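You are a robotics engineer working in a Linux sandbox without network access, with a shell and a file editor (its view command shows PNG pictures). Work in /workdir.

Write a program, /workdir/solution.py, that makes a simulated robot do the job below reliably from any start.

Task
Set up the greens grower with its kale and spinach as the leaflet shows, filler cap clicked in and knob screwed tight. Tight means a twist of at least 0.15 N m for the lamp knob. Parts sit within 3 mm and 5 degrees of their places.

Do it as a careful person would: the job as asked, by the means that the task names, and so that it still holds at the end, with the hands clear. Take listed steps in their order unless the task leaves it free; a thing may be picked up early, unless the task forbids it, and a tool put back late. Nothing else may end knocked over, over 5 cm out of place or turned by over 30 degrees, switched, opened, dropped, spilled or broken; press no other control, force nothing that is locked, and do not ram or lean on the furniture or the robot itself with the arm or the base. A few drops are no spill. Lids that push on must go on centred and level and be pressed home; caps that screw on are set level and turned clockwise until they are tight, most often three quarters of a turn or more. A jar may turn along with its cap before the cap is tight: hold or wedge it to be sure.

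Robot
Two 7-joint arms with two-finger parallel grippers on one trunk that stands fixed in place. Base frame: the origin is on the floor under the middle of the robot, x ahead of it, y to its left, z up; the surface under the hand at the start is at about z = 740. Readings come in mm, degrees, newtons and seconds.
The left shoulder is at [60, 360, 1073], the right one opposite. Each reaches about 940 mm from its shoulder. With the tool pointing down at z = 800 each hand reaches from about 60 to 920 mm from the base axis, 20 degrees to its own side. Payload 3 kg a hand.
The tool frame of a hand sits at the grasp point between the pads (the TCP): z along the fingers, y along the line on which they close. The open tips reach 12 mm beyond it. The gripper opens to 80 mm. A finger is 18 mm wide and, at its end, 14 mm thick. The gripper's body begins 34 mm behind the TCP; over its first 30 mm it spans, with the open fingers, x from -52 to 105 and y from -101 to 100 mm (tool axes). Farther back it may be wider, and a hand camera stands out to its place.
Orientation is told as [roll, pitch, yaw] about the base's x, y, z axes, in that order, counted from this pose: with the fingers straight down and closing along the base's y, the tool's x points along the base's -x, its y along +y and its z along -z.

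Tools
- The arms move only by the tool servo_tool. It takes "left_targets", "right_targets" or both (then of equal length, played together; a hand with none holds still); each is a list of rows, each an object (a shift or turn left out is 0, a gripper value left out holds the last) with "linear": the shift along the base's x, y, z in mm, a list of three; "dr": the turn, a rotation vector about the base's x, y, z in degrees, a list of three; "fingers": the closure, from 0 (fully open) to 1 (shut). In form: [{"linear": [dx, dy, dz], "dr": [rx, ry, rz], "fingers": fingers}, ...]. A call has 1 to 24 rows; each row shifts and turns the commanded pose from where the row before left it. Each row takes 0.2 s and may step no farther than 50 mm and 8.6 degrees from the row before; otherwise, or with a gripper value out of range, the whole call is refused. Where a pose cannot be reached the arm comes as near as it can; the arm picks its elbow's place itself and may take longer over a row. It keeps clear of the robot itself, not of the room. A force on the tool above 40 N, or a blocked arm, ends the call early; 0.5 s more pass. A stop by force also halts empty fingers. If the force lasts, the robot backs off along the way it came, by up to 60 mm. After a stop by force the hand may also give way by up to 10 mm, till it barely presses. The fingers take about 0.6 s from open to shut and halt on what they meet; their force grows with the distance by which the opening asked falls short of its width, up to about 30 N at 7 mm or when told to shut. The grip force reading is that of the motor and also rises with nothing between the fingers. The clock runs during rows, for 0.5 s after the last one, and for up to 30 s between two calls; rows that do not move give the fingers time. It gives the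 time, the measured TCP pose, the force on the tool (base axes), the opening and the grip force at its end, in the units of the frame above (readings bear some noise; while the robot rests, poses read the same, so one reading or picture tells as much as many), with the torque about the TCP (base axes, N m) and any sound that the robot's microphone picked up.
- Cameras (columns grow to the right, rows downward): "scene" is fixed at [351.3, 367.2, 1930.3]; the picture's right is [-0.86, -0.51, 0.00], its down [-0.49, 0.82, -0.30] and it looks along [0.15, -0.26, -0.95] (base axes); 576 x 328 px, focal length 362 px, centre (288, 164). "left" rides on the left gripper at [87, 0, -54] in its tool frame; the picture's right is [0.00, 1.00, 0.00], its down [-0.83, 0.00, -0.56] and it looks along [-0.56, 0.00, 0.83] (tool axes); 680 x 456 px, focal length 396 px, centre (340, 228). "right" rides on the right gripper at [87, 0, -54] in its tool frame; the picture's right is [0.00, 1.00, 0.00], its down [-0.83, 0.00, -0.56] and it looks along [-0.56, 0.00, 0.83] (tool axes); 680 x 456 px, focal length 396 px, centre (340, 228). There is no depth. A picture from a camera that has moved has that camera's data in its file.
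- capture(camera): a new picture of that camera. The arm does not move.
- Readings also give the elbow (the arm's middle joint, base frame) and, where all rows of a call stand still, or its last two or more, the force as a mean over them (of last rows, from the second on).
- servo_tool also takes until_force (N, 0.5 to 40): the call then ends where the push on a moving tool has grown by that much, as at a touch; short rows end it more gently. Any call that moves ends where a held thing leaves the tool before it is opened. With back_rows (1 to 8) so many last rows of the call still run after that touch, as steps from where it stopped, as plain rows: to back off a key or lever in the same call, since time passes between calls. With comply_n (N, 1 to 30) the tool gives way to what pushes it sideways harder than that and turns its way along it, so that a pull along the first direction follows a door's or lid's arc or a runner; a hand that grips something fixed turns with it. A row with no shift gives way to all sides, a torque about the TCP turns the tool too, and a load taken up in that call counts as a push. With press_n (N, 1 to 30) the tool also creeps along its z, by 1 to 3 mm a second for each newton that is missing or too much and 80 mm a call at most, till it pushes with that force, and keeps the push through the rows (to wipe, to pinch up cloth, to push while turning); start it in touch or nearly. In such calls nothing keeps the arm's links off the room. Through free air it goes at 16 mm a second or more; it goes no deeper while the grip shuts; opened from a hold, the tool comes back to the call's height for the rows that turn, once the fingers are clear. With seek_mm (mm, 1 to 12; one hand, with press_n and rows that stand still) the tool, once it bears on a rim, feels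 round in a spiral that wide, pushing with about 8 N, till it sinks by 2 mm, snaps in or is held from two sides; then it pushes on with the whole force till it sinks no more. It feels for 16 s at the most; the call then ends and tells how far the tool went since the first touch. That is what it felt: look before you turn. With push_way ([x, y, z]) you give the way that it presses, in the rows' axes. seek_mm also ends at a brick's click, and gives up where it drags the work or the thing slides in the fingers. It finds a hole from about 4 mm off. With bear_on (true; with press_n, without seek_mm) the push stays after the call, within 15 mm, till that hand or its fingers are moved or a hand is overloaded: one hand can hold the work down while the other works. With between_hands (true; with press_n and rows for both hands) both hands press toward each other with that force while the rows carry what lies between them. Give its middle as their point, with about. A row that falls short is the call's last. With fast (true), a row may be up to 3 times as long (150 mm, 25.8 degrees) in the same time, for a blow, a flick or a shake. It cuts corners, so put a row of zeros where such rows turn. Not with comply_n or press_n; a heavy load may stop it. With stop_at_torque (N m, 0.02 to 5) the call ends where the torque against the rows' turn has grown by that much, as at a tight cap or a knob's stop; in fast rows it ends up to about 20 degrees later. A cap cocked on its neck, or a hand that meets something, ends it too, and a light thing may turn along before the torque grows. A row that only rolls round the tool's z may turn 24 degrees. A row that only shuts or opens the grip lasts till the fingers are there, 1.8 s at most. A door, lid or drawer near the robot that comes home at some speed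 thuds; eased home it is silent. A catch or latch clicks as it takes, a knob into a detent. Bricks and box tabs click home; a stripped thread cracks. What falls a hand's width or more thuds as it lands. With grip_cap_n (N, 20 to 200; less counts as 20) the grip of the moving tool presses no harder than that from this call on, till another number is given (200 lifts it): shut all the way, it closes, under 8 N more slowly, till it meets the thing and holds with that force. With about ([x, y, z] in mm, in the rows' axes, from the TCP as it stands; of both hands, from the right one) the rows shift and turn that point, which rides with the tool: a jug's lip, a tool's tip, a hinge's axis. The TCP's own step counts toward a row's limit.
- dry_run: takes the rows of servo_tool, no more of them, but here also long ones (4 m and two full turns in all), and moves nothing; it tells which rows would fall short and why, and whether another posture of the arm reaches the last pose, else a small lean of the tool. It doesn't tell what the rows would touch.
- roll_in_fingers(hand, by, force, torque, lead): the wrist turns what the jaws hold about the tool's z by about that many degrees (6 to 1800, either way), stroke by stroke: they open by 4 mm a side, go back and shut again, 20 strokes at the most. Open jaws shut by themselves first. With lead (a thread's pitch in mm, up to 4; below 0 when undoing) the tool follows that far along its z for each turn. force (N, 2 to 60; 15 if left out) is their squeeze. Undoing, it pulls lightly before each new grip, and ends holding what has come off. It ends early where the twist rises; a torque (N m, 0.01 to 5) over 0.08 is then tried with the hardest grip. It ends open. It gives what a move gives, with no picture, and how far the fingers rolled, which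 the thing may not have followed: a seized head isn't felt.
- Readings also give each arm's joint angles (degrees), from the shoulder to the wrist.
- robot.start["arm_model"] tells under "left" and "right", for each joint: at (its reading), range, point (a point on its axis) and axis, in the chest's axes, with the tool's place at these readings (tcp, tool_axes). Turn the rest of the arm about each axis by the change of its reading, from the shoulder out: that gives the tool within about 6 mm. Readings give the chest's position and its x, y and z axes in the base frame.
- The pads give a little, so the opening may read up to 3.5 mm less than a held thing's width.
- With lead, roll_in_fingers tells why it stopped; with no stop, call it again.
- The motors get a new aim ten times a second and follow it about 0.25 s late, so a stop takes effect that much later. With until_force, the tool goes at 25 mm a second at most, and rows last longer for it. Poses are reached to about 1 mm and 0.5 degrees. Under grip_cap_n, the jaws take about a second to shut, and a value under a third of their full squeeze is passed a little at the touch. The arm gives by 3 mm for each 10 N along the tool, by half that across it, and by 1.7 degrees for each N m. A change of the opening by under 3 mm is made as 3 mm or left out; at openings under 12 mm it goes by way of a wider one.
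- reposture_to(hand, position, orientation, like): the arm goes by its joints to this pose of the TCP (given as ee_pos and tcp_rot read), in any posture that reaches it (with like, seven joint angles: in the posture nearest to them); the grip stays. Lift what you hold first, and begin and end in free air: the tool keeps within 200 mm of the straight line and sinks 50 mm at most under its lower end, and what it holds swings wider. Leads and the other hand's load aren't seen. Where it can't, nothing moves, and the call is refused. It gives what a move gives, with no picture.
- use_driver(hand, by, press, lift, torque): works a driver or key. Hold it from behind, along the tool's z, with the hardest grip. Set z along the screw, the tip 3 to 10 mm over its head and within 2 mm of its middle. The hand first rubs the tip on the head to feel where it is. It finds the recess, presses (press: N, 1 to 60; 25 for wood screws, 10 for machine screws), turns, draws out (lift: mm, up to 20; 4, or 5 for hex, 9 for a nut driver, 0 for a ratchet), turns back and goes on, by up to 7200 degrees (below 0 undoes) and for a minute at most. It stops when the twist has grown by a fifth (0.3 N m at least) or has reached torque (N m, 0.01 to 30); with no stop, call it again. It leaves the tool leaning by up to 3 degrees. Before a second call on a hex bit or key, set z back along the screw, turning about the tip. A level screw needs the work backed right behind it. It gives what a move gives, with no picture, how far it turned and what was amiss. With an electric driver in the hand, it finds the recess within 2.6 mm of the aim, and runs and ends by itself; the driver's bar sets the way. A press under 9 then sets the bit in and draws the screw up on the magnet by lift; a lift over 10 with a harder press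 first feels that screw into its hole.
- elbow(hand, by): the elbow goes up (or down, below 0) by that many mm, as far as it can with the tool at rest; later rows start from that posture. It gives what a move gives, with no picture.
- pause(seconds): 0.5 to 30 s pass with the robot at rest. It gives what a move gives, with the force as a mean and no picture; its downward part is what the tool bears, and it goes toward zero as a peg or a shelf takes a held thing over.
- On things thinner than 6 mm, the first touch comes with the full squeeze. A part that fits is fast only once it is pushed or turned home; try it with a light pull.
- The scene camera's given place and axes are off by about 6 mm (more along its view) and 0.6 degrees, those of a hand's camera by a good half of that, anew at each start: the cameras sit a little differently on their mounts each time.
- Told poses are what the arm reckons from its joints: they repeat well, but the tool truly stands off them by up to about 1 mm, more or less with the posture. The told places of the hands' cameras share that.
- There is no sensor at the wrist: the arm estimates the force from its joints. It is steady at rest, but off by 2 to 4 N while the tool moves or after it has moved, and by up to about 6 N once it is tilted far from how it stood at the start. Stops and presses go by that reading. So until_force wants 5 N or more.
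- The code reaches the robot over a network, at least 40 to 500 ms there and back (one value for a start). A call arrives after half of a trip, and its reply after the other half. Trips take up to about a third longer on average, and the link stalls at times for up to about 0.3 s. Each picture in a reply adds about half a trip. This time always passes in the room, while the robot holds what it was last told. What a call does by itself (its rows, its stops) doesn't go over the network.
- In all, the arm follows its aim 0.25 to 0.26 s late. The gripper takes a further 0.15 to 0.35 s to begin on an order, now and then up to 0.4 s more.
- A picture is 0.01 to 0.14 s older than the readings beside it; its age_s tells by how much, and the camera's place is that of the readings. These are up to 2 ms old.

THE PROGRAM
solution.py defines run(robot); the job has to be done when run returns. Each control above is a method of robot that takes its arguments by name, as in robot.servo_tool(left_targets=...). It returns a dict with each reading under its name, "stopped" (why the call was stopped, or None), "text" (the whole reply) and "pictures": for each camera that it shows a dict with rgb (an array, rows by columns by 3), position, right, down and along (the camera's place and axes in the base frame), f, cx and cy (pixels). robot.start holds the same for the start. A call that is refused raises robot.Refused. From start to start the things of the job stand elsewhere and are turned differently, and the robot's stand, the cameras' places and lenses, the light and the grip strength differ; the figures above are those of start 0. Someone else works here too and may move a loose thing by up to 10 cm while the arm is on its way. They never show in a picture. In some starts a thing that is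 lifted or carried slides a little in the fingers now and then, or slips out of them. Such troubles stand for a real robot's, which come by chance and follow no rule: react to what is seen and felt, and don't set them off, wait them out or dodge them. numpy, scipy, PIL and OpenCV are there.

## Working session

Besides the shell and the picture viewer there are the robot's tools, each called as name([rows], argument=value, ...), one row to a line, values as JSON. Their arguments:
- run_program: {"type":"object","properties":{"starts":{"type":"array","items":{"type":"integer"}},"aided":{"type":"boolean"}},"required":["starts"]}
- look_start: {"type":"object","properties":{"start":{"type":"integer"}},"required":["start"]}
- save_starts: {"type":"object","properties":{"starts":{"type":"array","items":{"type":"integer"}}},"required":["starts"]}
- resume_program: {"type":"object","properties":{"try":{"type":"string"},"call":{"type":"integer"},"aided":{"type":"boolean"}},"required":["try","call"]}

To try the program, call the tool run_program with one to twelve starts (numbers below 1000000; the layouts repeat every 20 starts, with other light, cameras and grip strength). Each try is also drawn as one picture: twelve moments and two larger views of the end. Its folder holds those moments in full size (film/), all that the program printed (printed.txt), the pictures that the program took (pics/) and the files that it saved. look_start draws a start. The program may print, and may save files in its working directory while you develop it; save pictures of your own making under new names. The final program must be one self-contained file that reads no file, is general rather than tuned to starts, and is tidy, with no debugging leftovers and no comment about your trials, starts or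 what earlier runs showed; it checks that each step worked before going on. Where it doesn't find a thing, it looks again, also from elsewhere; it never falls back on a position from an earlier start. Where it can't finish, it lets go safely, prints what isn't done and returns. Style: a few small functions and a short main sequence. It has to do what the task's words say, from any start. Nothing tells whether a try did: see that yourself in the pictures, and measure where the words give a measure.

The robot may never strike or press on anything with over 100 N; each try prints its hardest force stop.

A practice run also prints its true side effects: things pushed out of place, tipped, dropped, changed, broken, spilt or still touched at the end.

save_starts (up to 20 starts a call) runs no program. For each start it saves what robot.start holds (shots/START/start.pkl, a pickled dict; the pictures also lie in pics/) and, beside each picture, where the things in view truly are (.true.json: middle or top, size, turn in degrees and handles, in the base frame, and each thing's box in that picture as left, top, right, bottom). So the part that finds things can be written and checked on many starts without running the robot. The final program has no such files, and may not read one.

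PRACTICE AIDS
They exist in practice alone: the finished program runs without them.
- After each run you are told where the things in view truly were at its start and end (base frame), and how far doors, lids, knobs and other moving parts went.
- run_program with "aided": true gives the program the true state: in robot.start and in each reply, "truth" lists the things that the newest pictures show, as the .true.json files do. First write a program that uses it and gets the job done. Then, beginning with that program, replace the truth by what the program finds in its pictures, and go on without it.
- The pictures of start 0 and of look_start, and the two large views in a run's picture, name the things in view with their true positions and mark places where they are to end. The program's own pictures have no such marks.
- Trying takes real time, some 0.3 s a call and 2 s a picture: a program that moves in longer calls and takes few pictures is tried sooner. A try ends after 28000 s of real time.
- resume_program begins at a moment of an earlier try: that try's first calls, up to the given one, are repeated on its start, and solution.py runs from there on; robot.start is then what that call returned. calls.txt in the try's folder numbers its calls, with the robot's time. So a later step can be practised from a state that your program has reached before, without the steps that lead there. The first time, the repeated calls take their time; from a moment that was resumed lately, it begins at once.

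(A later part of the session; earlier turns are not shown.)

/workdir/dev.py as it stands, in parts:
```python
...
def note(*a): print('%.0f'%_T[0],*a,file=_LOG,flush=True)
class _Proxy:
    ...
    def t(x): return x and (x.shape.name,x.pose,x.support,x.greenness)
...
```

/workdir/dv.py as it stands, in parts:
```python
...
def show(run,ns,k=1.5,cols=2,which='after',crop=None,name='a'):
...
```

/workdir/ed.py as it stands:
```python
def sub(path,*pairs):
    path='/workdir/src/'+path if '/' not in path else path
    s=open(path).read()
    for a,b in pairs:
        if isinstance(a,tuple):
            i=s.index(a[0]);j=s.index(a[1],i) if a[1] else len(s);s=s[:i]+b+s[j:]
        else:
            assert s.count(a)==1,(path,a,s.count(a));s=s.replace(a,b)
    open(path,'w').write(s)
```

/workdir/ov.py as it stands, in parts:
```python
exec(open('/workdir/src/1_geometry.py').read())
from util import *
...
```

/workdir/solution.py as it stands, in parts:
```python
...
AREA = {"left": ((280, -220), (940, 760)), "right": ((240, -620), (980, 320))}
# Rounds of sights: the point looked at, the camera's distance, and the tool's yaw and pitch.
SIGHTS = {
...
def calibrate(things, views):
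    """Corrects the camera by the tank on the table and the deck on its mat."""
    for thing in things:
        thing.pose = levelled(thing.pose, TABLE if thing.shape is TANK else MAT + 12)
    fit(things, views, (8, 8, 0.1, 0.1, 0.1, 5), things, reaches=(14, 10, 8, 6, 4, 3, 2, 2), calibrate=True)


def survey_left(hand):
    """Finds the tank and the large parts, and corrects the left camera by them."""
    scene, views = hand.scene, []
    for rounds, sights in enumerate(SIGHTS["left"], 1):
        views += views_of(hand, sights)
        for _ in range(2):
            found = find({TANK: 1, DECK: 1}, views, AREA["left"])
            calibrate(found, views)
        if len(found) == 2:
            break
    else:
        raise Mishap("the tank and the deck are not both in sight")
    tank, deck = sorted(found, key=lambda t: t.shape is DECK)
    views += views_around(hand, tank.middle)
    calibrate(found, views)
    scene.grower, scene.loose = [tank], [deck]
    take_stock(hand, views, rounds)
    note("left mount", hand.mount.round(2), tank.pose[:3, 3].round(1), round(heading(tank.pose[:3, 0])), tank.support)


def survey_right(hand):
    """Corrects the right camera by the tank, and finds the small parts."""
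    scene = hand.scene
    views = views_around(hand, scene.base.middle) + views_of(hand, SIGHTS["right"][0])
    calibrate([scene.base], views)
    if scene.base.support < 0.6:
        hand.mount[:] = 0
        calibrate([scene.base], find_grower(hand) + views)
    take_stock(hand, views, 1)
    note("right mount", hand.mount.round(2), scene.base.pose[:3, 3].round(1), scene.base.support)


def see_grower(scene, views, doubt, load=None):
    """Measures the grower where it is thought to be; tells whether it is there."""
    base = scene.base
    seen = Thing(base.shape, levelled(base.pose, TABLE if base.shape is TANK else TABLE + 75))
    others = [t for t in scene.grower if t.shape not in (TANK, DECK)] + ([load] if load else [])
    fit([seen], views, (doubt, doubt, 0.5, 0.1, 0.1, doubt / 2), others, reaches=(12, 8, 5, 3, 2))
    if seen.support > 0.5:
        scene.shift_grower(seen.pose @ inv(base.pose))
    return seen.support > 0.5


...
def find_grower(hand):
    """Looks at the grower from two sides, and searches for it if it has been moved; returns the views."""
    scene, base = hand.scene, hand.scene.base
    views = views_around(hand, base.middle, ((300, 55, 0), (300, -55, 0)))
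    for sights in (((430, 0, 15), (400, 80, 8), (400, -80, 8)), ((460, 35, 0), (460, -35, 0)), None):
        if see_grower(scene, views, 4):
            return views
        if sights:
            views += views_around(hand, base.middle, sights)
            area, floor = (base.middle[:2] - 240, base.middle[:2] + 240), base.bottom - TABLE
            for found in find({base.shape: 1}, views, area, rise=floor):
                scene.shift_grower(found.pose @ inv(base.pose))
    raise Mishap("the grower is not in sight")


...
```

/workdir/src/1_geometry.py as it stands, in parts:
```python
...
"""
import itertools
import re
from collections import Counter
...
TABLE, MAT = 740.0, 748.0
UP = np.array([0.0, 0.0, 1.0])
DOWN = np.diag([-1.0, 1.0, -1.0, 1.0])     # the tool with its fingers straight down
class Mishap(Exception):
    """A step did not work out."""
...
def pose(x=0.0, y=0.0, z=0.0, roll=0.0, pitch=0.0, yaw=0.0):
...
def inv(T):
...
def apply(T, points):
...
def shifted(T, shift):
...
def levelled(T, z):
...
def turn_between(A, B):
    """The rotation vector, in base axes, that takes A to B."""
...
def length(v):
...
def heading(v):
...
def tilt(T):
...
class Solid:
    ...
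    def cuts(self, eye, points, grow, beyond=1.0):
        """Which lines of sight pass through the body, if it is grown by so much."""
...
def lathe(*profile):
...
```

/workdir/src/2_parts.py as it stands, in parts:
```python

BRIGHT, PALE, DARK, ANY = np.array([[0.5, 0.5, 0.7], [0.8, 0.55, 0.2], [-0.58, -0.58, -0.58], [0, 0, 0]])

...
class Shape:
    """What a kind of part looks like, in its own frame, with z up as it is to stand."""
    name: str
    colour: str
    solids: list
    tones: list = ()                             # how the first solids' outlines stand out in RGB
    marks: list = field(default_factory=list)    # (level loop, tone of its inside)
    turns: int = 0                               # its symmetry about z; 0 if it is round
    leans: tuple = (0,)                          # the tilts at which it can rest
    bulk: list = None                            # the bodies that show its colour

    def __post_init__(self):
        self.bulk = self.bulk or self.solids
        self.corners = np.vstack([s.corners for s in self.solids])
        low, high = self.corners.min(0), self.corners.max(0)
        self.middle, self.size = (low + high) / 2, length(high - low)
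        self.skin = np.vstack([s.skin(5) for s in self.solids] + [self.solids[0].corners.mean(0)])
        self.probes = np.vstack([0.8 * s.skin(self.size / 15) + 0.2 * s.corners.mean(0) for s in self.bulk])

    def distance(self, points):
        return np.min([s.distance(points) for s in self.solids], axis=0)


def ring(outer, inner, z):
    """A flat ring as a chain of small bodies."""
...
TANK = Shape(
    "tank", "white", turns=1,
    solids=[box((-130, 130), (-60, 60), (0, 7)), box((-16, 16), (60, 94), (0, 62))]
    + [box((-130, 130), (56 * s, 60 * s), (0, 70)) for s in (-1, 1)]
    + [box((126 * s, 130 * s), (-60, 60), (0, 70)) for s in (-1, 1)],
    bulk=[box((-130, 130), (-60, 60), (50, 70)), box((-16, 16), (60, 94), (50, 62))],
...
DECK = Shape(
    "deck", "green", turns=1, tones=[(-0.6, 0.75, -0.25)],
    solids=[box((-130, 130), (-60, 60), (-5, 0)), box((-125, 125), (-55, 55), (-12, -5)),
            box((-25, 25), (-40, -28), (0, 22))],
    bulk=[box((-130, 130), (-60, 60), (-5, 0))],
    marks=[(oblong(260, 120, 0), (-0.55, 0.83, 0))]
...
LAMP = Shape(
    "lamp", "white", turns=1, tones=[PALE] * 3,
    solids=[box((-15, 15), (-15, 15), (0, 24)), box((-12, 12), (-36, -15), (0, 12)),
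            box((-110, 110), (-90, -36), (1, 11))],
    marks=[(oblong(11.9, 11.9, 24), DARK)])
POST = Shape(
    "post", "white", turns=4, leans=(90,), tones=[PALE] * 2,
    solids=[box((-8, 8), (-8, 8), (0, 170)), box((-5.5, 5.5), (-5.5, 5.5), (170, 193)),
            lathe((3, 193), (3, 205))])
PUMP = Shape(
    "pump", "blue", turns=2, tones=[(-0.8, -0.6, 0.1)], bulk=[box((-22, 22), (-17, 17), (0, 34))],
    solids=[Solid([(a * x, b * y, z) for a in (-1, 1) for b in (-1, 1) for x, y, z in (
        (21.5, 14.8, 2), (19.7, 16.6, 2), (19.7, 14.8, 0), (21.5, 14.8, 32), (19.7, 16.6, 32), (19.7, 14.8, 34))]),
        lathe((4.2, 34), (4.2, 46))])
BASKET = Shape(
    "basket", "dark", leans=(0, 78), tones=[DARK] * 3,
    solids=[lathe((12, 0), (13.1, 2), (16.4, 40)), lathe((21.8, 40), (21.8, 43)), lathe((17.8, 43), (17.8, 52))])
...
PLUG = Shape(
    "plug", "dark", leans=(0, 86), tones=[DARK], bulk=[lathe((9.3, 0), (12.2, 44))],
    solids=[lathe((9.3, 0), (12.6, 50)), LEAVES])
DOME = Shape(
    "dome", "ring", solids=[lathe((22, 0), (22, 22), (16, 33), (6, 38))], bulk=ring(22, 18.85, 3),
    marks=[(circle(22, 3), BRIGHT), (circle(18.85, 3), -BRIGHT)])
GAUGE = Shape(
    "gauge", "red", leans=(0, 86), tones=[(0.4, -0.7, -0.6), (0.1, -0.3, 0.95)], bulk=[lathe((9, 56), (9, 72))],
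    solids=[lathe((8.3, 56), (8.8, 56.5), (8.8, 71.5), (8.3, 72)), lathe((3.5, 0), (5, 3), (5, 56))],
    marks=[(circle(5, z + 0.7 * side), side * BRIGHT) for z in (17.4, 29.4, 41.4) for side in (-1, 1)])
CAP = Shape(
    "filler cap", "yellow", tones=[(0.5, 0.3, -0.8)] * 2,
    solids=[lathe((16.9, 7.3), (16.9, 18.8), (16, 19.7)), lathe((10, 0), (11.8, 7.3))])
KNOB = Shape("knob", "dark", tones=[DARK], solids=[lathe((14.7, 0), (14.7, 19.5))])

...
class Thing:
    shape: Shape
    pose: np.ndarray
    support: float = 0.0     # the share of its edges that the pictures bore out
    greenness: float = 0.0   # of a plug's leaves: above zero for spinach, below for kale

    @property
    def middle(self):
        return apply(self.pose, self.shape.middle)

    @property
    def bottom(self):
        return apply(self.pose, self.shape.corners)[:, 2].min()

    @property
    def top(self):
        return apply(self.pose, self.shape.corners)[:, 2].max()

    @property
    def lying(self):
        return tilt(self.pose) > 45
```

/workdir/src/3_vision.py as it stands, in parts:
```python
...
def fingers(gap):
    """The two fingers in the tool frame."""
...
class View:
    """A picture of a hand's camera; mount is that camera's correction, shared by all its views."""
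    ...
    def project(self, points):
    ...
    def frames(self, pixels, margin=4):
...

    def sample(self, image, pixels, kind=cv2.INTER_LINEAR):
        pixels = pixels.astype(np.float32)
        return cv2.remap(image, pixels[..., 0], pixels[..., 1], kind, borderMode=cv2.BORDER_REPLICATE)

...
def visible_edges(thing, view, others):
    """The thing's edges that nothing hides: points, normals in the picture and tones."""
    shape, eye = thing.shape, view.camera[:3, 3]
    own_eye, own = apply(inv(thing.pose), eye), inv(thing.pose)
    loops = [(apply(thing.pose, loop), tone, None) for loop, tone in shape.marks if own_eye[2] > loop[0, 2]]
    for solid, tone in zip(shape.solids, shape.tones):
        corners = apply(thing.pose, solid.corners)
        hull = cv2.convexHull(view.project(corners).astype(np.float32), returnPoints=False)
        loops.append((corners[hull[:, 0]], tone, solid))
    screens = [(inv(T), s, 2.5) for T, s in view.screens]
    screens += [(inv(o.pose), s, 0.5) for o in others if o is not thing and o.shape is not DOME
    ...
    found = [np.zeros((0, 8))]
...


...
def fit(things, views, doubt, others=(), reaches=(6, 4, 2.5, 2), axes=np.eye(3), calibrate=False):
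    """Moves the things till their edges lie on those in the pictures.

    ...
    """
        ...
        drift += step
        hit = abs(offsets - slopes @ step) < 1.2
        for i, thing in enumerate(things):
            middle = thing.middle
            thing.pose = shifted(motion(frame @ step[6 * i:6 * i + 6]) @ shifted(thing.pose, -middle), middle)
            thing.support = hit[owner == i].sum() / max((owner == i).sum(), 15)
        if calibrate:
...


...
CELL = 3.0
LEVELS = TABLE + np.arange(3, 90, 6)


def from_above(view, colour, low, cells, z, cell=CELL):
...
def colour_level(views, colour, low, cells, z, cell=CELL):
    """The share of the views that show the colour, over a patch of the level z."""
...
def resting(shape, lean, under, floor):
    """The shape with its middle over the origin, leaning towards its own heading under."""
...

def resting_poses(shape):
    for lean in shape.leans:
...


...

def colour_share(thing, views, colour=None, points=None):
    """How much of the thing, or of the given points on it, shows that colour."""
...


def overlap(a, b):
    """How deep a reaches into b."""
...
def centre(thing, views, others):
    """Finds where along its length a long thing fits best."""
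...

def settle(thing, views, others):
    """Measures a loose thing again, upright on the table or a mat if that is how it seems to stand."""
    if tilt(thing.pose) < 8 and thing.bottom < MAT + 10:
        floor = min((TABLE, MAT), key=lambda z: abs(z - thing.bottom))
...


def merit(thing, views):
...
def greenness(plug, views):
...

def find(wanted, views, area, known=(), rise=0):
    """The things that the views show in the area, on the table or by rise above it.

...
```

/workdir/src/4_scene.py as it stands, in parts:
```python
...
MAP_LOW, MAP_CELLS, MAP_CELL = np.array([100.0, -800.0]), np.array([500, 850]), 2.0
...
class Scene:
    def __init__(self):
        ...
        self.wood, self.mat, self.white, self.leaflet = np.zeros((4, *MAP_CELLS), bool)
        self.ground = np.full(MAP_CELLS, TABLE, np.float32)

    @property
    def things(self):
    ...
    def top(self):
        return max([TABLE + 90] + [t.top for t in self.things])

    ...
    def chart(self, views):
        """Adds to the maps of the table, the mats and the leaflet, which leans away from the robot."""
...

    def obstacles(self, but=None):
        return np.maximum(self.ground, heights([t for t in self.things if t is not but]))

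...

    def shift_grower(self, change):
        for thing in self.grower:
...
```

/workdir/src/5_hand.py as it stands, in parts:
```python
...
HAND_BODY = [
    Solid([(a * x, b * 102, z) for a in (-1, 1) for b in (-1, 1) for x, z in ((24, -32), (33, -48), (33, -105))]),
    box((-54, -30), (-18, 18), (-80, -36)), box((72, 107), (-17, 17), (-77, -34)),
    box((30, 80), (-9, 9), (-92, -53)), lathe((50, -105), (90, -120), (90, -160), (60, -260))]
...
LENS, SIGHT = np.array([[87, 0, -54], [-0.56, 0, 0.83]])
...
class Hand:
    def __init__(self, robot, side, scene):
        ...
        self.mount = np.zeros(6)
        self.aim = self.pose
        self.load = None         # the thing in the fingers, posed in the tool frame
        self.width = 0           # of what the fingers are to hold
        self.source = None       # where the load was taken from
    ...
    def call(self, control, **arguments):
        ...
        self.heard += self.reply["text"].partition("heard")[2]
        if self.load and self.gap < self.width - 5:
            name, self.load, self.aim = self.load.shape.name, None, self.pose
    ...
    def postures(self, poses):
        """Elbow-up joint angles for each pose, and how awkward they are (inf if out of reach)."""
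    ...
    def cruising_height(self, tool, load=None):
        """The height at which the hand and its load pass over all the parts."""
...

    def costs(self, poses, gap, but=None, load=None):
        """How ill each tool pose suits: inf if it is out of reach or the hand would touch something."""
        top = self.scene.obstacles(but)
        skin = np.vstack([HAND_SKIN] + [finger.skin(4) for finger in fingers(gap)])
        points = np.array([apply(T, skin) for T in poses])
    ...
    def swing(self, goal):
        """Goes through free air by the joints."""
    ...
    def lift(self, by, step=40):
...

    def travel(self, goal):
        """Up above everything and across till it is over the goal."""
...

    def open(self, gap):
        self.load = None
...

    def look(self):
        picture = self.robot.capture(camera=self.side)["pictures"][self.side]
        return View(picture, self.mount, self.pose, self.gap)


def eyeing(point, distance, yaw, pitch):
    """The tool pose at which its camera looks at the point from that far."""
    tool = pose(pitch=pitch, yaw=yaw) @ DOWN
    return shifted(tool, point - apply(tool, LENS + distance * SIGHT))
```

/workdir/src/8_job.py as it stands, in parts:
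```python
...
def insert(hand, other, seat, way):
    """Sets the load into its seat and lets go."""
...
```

View /workdir/v/a.png

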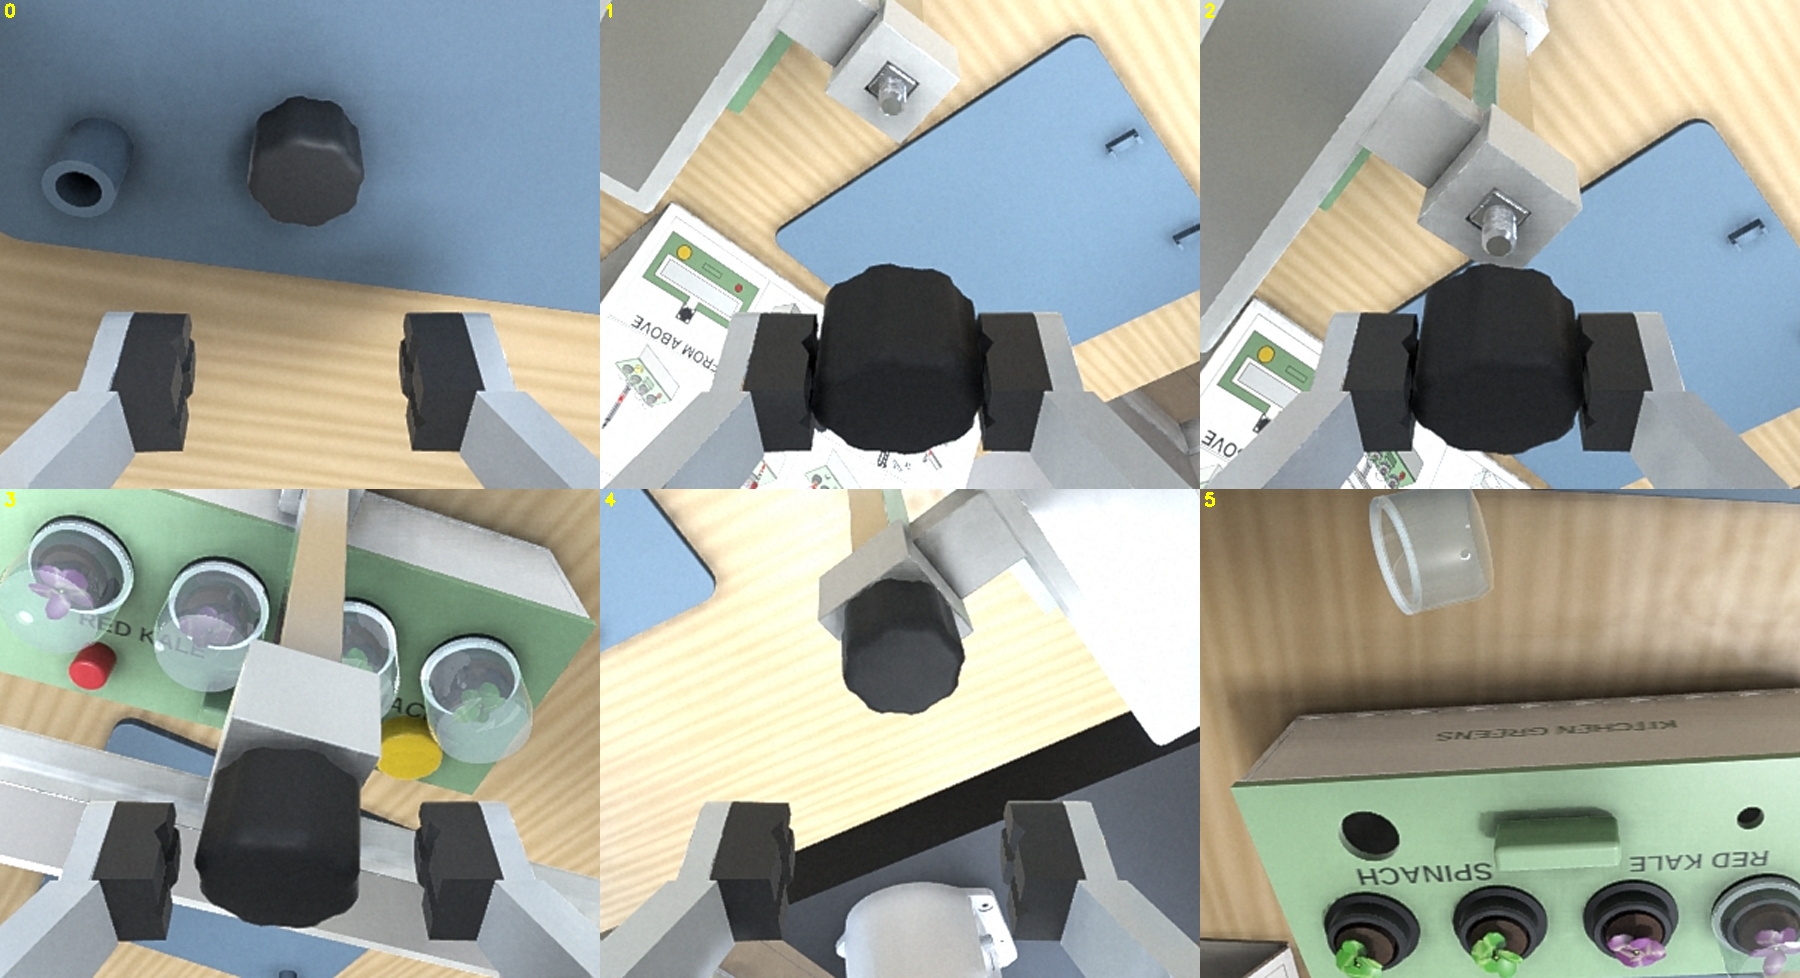

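```bash
cd /workdir && cp -r src src_v13 && cat > e1.py <<'E'
from ed import sub
sub('2_parts.py',
("BRIGHT, PALE, DARK, ANY = np.array([[0.5, 0.5, 0.7], [0.8, 0.55, 0.2], [-0.58, -0.58, -0.58], [0, 0, 0]])",
 "BRIGHT, DARK, ANY = np.array([[0.5, 0.5, 0.7], [-0.58, -0.58, -0.58], [0, 0, 0]])"),
("    leans: tuple = (0,)                          # the tilts at which it can rest\n",
 "    leans: tuple = (0,)                          # the tilts at which it is laid out\n"
 "    rough: float = 0.4                           # how far it may differ from its solids\n"),
("tones=[PALE] * 3","tones=[ANY] * 3"),("tones=[PALE] * 2","tones=[ANY] * 3"),
('''"dome", "ring", solids=[lathe((22, 0), (22, 22), (16, 33), (6, 38))], bulk=ring(22, 18.85, 3),
    marks=''','''"dome", "ring", tones=[ANY], solids=[lathe((21.9, 0), (21.9, 29.8), (19, 36.1))],
    bulk=ring(22, 18.85, 3), marks='''),
('KNOB = Shape("knob", "dark", tones=[DARK], solids=[lathe((14.7, 0), (14.7, 19.5))])',
 'KNOB = Shape("knob", "dark", tones=[DARK], solids=[lathe((14.5, 0), (14.5, 19.5))], rough=0.8)'),
("kale\n\n    @property\n    def middle","kale\n    seat: object = None      # where it is fitted\n\n    @property\n    def middle"),
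)
sub('3_vision.py',
('''    loops = [(apply(thing.pose, loop), tone, None) for loop, tone in shape.marks if own_eye[2] > loop[0, 2]]
''','''    loops = [(apply(thing.pose, loop), tone, None) for loop, tone in shape.marks
             if (abs(own_eye[2]) > length(own_eye) / 5 if shape is DOME else own_eye[2] > loop[0, 2])]
'''),
('''        hit = abs(offsets - slopes @ step) < 1.2
        for i, thing in enumerate(things):
            middle = thing.middle
''','''        for i, thing in enumerate(things):
            middle, mine = thing.middle, owner == i
            allowed = np.maximum(1.2, thing.shape.rough * length(slopes[mine, 6 * i:6 * i + 3]))
'''),
("hit[owner == i].sum() / max((owner == i).sum(), 15)","(abs(offsets - slopes @ step)[mine] < allowed).sum() / max(mine.sum(), 15)"),
(("def resting_poses","def colour_share"),'''def resting_poses(shape, fallen):
    """The ways in which the shape may lie; a fallen one lies any way up."""
    for lean in FALLEN_LEANS if fallen and shape.size < 150 else shape.leans:
        span = 360 if lean % 180 else 360 / (shape.turns or 360)
        for under in (0, 90) if shape is PUMP and lean % 180 else (0,):
            for yaw in np.arange(0, span, 4 if shape.size > 150 else 15):
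                yield pose(yaw=yaw) @ resting(shape, lean, under, (TABLE + MAT) / 2)


def stencil(shape, T, radius):
    """Cells in the posed shape and cells just beside it, as (level, x, y)."""
    heights = apply(T, np.vstack([s.corners for s in shape.bulk]))[:, 2]
    levels = np.flatnonzero((LEVELS >= heights.min()) & (LEVELS <= heights.max()))
    cells = np.random.default_rng(0).integers([levels[0], -radius, -radius],
                                              [levels[-1] + 1, radius + 1, radius + 1], (8000, 3))
    points = apply(inv(T), np.c_[cells[:, 1:] * CELL, LEVELS[cells[:, 0]]])
    distance = np.min([s.distance(points) for s in shape.bulk], axis=0)
    return [chosen[:120] + [0, radius, radius]
            for chosen in (cells[distance <= 0], cells[(distance > 4) & (distance < 9)])]


@functools.cache
def stencils(shape, radius, fallen):
    return [(T, stencil(shape, T, radius)) for T in resting_poses(shape, fallen)]


def guesses(shape, views, zone, count, fallen):
    """Rough poses at which the shape's colour fills it and stops at its sides, best first."""
    radius = int(shape.size / 2 / CELL) + 3
    low, rise = np.array(zone[0], float), zone[2]
    nx, ny = size = ((zone[1] - low) / CELL).astype(int)
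    volume = [colour_level(views, shape.colour, low - radius * CELL, size + 2 * radius, z + rise)
              for z in LEVELS]
    peaks = []
    for T, both in stencils(shape, radius, fallen):
        inside, beside = (sum(volume[k][i:i + nx, j:j + ny] for k, i, j in cells) / max(len(cells), 1)
                          for cells in both)
        score = inside - 0.7 * beside
        for i, j in np.argwhere((score > 0.2) & (score == cv2.dilate(score, np.ones((9, 9))))):
            peaks.append((score[i, j], shifted(T, [*low + CELL * np.array([i, j]), rise])))
    best = []
    for _, T in sorted(peaks, key=lambda peak: -peak[0]):
        new = Thing(shape, T)
        if len(best) == count:
            break
        if not any(length(new.middle - old.middle) < shape.size / 3 and difference(new, old) < 50 for old in best):
            best.append(new)
    return best


def difference(a, b):
    """The angle between two things of one shape."""
    return length(turn_between(a.pose, b.pose)) if a.shape.turns else tilt(inv(a.pose) @ b.pose)


'''),
("LEVELS = TABLE + np.arange(3, 90, 6)\n","LEVELS = TABLE + np.arange(3, 90, 6)\nFALLEN_LEANS = (0, 25, 50, 78, 90, 115, 145, 180)\n"),
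(("def find(wanted",None),'''def clash(a, b):
    """Whether two things would reach into each other; the deck has holes, so it doesn't count."""
    return DECK not in (a.shape, b.shape) and max(overlap(a, b), overlap(b, a)) > 4


def find(wanted, views, zones, known=(), fallen=False):
    """The things that the views show; wanted gives the number of each shape.

    A zone is two corners on the table and how high above it the things may lie.
    """
    rated = []
    for (shape, count), zone in itertools.product(wanted.items(), zones):
        large, kinds = shape.size > 150, 3 if fallen else len(shape.leans)
        for guess in guesses(shape, views, zone, (3 * count + 5) * kinds, fallen):
            if any(t.shape is shape and length(t.middle - guess.middle) < 10 for t in known):
                continue
            for wobble in (0.3,) if large and not fallen else (0.3 if large else 1, 8):
                thing = Thing(shape, guess.pose)
                fit([thing], views, (8, 8, 4, wobble, wobble, 10), known,
                    reaches=(16, 12, 8, 6, 4, 3, 2) if large else (8, 6, 4, 3, 2))
                rated.append((merit(thing, views) - wobble / 200, thing))
    found = []
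    for rating, thing in sorted(rated, key=lambda pair: -pair[0]):
        room = sum(t.shape is thing.shape for t in found) < wanted[thing.shape]
        if rating > 0.3 and room and not any(clash(thing, t) for t in [*found, *known]):
            found.append(thing)
    for thing in found:
        if thing.shape.size > 150:
            centre(thing, views, [t for t in [*found, *known] if t is not thing])
        settle(thing, views, [*found, *known], 2.5 if thing.shape.size > 150 else 8)
        if thing.shape is PLUG:
            thing.greenness = greenness(thing, views)
    return found


def zone_around(point, reach, rise=0):
    return point[:2] - reach, point[:2] + reach, rise
'''),
("def settle(thing, views, others):","def settle(thing, views, others, askew):"),
("if tilt(thing.pose) < 8 and","if tilt(thing.pose) < askew and"),
)
sub('1_geometry.py',("import itertools\n","import functools\nimport itertools\n"))
sub('4_scene.py',
("        self.ground = np.full(MAP_CELLS, TABLE, np.float32)\n","        self.ground = np.full(MAP_CELLS, TABLE, np.float32)\n        self.highest = TABLE + 90     # up to where something may stand\n"),
("max([TABLE + 90] + [t.top","max([self.highest] + [t.top"),
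(("    def obstacles","    def shift_grower"),'''    def obstacles(self, but=()):
        return np.maximum(self.ground, heights([t for t in self.things if t not in but]))

    def bare(self, but=()):
        """Where the table itself is free."""
        return self.wood & (self.obstacles(but) <= TABLE)

    def strike_off(self, thing):
        (self.loose if thing in self.loose else self.grower).remove(thing)

'''))
sub('5_hand.py',
("        self.aim = self.pose\n        self.load = None  ","        self.aim = self.pose\n        self.other = None        # the other hand\n        self.load = None  "),
("        if self.load and self.gap < self.width - 5:",'        if self.load and (self.gap < self.width - 5 or "left the tool" in str(self.reply["stopped"])):'),
("def costs(self, poses, gap, but=None, load=None):","def costs(self, poses, gap, but=(), load=None):"),
("        top = self.scene.obstacles(but)\n","        top = self.scene.obstacles(but) + 1\n"),
(("    def travel(","    def open("),'''    def cruise(self, goal):
        """Up above everything and across till it is over the goal."""
        here, there = (self.cruising_height(T, self.load) for T in (self.aim, goal))
        if self.aim[2, 3] < here - 2:
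            self.lift(here - self.aim[2, 3])
        self.swing(shifted(goal, UP * max(0, there - goal[2, 3])))

    def park(self):
        goal = pose(380, 540 * self.sign, 1060) @ DOWN
        if length((self.aim - goal)[:3, 3]) > 20:
            self.cruise(goal)

    def travel(self, goal):
        """Goes to above the goal, once the other hand, if it is idle, is out of the way."""
        if not self.other.load:
            self.other.park()
        self.cruise(goal)

'''),
(("    def look(",None),'''    def look(self):
        picture = self.robot.capture(camera=self.side)["pictures"][self.side]
        return View(picture, self.mount, self.pose, self.gap)

    def eyeing(self, point, distance, yaw, pitch):
        """The tool pose, above everything, at which its camera looks at the point from at least that far."""
        tool = pose(pitch=pitch, yaw=yaw) @ DOWN
        lens, sight = apply(tool, [LENS, SIGHT])
        distance = max(distance, (point[2] - lens[2] - self.cruising_height(tool)) / sight[2])
        return shifted(tool, point - lens - distance * sight)
'''))
E
python3 e1.py
cat > src/6_survey.py <<'E'


# ---------------------------------------------------------------- looking over the table

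KIT = {"left": Counter({DECK: 1, POST: 1, LAMP: 1}),
       "right": Counter({PUMP: 1, BASKET: 4, PLUG: 4, DOME: 4, GAUGE: 1, CAP: 1, KNOB: 1})}
ZONE = {"left": ((280, -220), (940, 760), 0), "right": ((240, -620), (980, 320), 0)}
WHOLE_TABLE = ((170, -620), (980, 800), 0)
LEDGES = (14, 62, 76, 92, 114, 201, 216)     # heights at which a part may come to lie on the grower
# Rounds of sights: the point looked at, the camera's distance, and the tool's yaw and pitch.
SIGHTS = {
    "left": [[(640, 400, 450, 0, 10), (640, 100, 440, 0, 15), (400, 120, 420, 0, 22),
              (640, 200, 440, -90, 8), (640, 350, 440, 80, 8)],
             [(600, 560, 400, 20, 10), (560, 450, 400, -70, 10), (700, 520, 380, 70, 15), (520, 250, 420, 0, 0),
              (380, 450, 420, 100, 10), (380, 400, 420, -120, 10)]],
    "right": [[(500, -210, 430, 0, 15), (720, -210, 400, 0, 22), (600, -100, 430, -90, 8),
               (600, -290, 430, 90, 8), (740, -240, 380, -60, 0), (740, -200, 380, 60, 0)],
              [(560, 20, 400, 30, 10), (700, -440, 380, -20, 10), (480, -400, 400, 60, 5),
               (760, -20, 380, 0, 0), (400, -100, 400, -60, 5), (450, 150, 400, 40, 10),
               (340, -200, 420, 120, 10)]]}


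def view_from(hand, goal):
    """A list with the view from that tool pose; it is empty if the arm doesn't get there."""
    if hand.gap < 70:
        hand.open(80)
    try:
        hand.travel(goal)
    except Mishap:
        return []
    return [hand.look()]


def views_of(hand, sights):
    goals = [hand.eyeing([x, y, TABLE + 30], *rest) for x, y, *rest in sights]
    return [view for goal, cost in zip(goals, hand.postures(goals)[1]) if cost < np.inf
            for view in view_from(hand, goal)]


def views_around(hand, point, count=3, distance=290, pitch=0, hindrance=lambda goal: 0):
    """So many views of the point from different sides, as far as they are within reach."""
    yaws, views = np.arange(0, 360, 15), []
    goals = [hand.eyeing(point, distance, yaw, pitch) for yaw in yaws]
    cost = hand.postures(goals)[1] + [hindrance(goal) for goal in goals]
    while len(views) < count and cost.min() < np.inf:
        best = cost.argmin()
        taken = view_from(hand, goals[best])
        cost[np.cos(np.radians(yaws - yaws[best])) > (0.3 if taken else 0.9)] = np.inf
        views += taken
    return views


def watch(hand, point):
    """Two views by the other hand's camera of what this hand holds over the point."""
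    body = [(hand.pose, solid) for solid in HAND_BODY + fingers(hand.gap)]
    arm = np.linspace(hand.pose[:3, 3], apply(hand.pose, [0, 0, -400]), 5)

    def hindrance(goal):
        lens = apply(inv(hand.pose) @ goal, LENS)
        hidden = any(solid.cuts(lens, apply(inv(hand.pose), [point]), 10)[0] for _, solid in body)
        room = length(arm - apply(goal, [0, 0, -120])).min()
        if hidden or room < 170:
            return np.inf
        return 5 * max(0, 330 - room) + length(goal[:3, 3] - hand.other.shoulder) / 10

    views = views_around(hand.other, point, 2, 400, -8, hindrance)
    for view in views:
        view.screens += body
    hand.other.park()
    return views


def borne_out(thing, views, others):
    """Whether the views agree that the thing is where it is thought to be."""
    showing = [view for view in views if view.shows(thing.middle)]
    if len(showing) < 2:
        return True
    seen = Thing(thing.shape, thing.pose)
    fit([seen], showing, (1.5, 1.5, 0.5, 0.5, 0.5, 2), [t for t in others if t is not thing], reaches=(5, 3, 2))
    return merit(seen, showing) > 0.25


def inspect(hand, thing):
    """Measures from close by a thing that may lie any way up; strikes it off if it isn't there."""
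    scene = hand.scene
    views = views_around(hand, thing.middle, pitch=8)
    if len(views) < 3:
        views += views_around(hand.other, thing.middle, pitch=8)
    scene.strike_off(thing)
    zones = [zone_around(thing.middle, 20 + thing.shape.size / 2, max(0, thing.bottom - MAT))]
    scene.loose += find({thing.shape: 1}, views, zones, scene.things, fallen=True)
    note("inspect", brief(thing), brief(scene.loose[-1]) if scene.loose else "")


def missing(hand):
    return KIT[hand.side] - Counter(t.shape for t in hand.scene.things)


def search(hand, views, fallen):
    """Adds those of this hand's missing parts that the views show."""
    scene, zones = hand.scene, [ZONE[hand.side]]
    if fallen:
        zones = [WHOLE_TABLE] + [zone_around(scene.base.middle, 170, rise) for rise in LEDGES
                                 if TABLE + rise < max(t.top for t in scene.grower) + 5]
    found = find(missing(hand), views, zones, scene.things, fallen)
    note("stock", fallen, [brief(t, views) for t in found])
    scene.loose += found
    scene.chart(views)
    for thing in found if fallen else ():
        inspect(hand, thing)


def take_stock(hand, views, rounds_done):
    """Looks for this hand's missing parts, wherever they may have fallen, in more and more views."""
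    rounds = [(eye, sights) for eye in (hand, hand.other) for sights in SIGHTS[eye.side]]
    for eye, sights in [(hand, [])] + rounds[rounds_done:]:
        if not missing(hand):
            return
        views = views + (views_of(eye, sights) if sights else [])
        search(hand, views, fallen=True)


def calibrate(things, views):
    """Corrects the camera by the tank on the table and the deck on its mat."""
    for thing in things:
        thing.pose = levelled(thing.pose, TABLE if thing.shape is TANK else MAT + 12)
    fit(things, views, (8, 8, 0.1, 0.1, 0.1, 5), things, reaches=(14, 10, 8, 6, 4, 3, 2, 2), calibrate=True)


def survey_left(hand):
    """Finds the tank and the large parts, and corrects the left camera by them."""
    scene, views = hand.scene, []
    for sights in SIGHTS["left"]:
        views += views_of(hand, sights)
        for _ in range(2):
            found = find({TANK: 1, DECK: 1}, views, [ZONE["left"]])
            calibrate(found, views)
        if len(found) == 2:
            break
    else:
        raise Mishap("the tank and the deck are not both in sight")
    tank, deck = sorted(found, key=lambda t: t.shape is DECK)
    views += views_around(hand, tank.middle)
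    calibrate(found, views)
    scene.grower, scene.loose = [tank], [deck]
    search(hand, views, fallen=False)
    note("left mount", hand.mount.round(2), tank.pose[:3, 3].round(1), round(heading(tank.pose[:3, 0])), tank.support)
    return views


def survey_right(hand):
    """Corrects the right camera by the tank, and finds the small parts."""
    scene = hand.scene
    views = views_around(hand, scene.base.middle) + views_of(hand, SIGHTS["right"][0])
    calibrate([scene.base], views)
    if scene.base.support < 0.6:
        hand.mount[:] = 0
        calibrate([scene.base], find_grower(hand) + views)
    search(hand, views, fallen=False)
    note("right mount", hand.mount.round(2), scene.base.pose[:3, 3].round(1), scene.base.support)
    return views


def see_grower(scene, views, doubt, load=None):
    """Measures the grower where it is thought to be; tells whether it is there."""
    base = scene.base
    seen = Thing(base.shape, levelled(base.pose, TABLE if base.shape is TANK else TABLE + 75))
    others = [t for t in scene.things if t.shape is not TANK and t is not base] + ([load] if load else [])
    fit([seen], views, (doubt, doubt, 0.5, 0.1, 0.1, doubt / 2), others, reaches=(12, 8, 5, 3, 2))
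    if seen.support > 0.5:
        scene.shift_grower(seen.pose @ inv(base.pose))
    return seen.support > 0.5


def see_fitted(scene, thing, views, load=None):
    """Measures a part of the grower within the play that it has there; tells whether it is there."""
    play = {POST: (1, 1, 0.4, 0.6, 0.6, 0.1), LAMP: (2, 2, 0.6, 1, 1, 2)}
    seen = Thing(thing.shape, thing.pose)
    others = [t for t in scene.things if t is not thing] + ([load] if load else [])
    fit([seen], views, play.get(thing.shape, (1, 1, 0.4, 0.05, 0.05, 0.5)), others, reaches=(10, 7, 5, 3, 2))
    if seen.support > 0.5:
        thing.pose = seen.pose
    return seen.support > 0.5


def find_grower(hand):
    """Looks at the grower from two sides, and searches for it if it has been moved; returns the views."""
    scene, base = hand.scene, hand.scene.base
    views = views_around(hand, base.middle, 2, 300)
    for distance, pitch in ((420, 10), (460, 0)):
        if see_grower(scene, views, 4):
            break
        views += views_around(hand, base.middle, 3, distance, pitch)
        for found in find({base.shape: 1}, views, [zone_around(base.middle, 240, base.bottom - TABLE)]):
            if found.support > 0.5:
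                scene.shift_grower(levelled(found.pose, base.pose[2, 3]) @ inv(base.pose))
    return views
E
python3 - <<'E'
import sys;sys.path.insert(0,'/workdir')
from ed import sub
sub('3_vision.py',("    def sample(self",'''    def shows(self, point):
        pixel = self.project(point)
        return self.frames(pixel, 20) and self.clear[int(pixel[1]), int(pixel[0])] > 0

    def sample(self'''))
E
```

```text
(no output)
```

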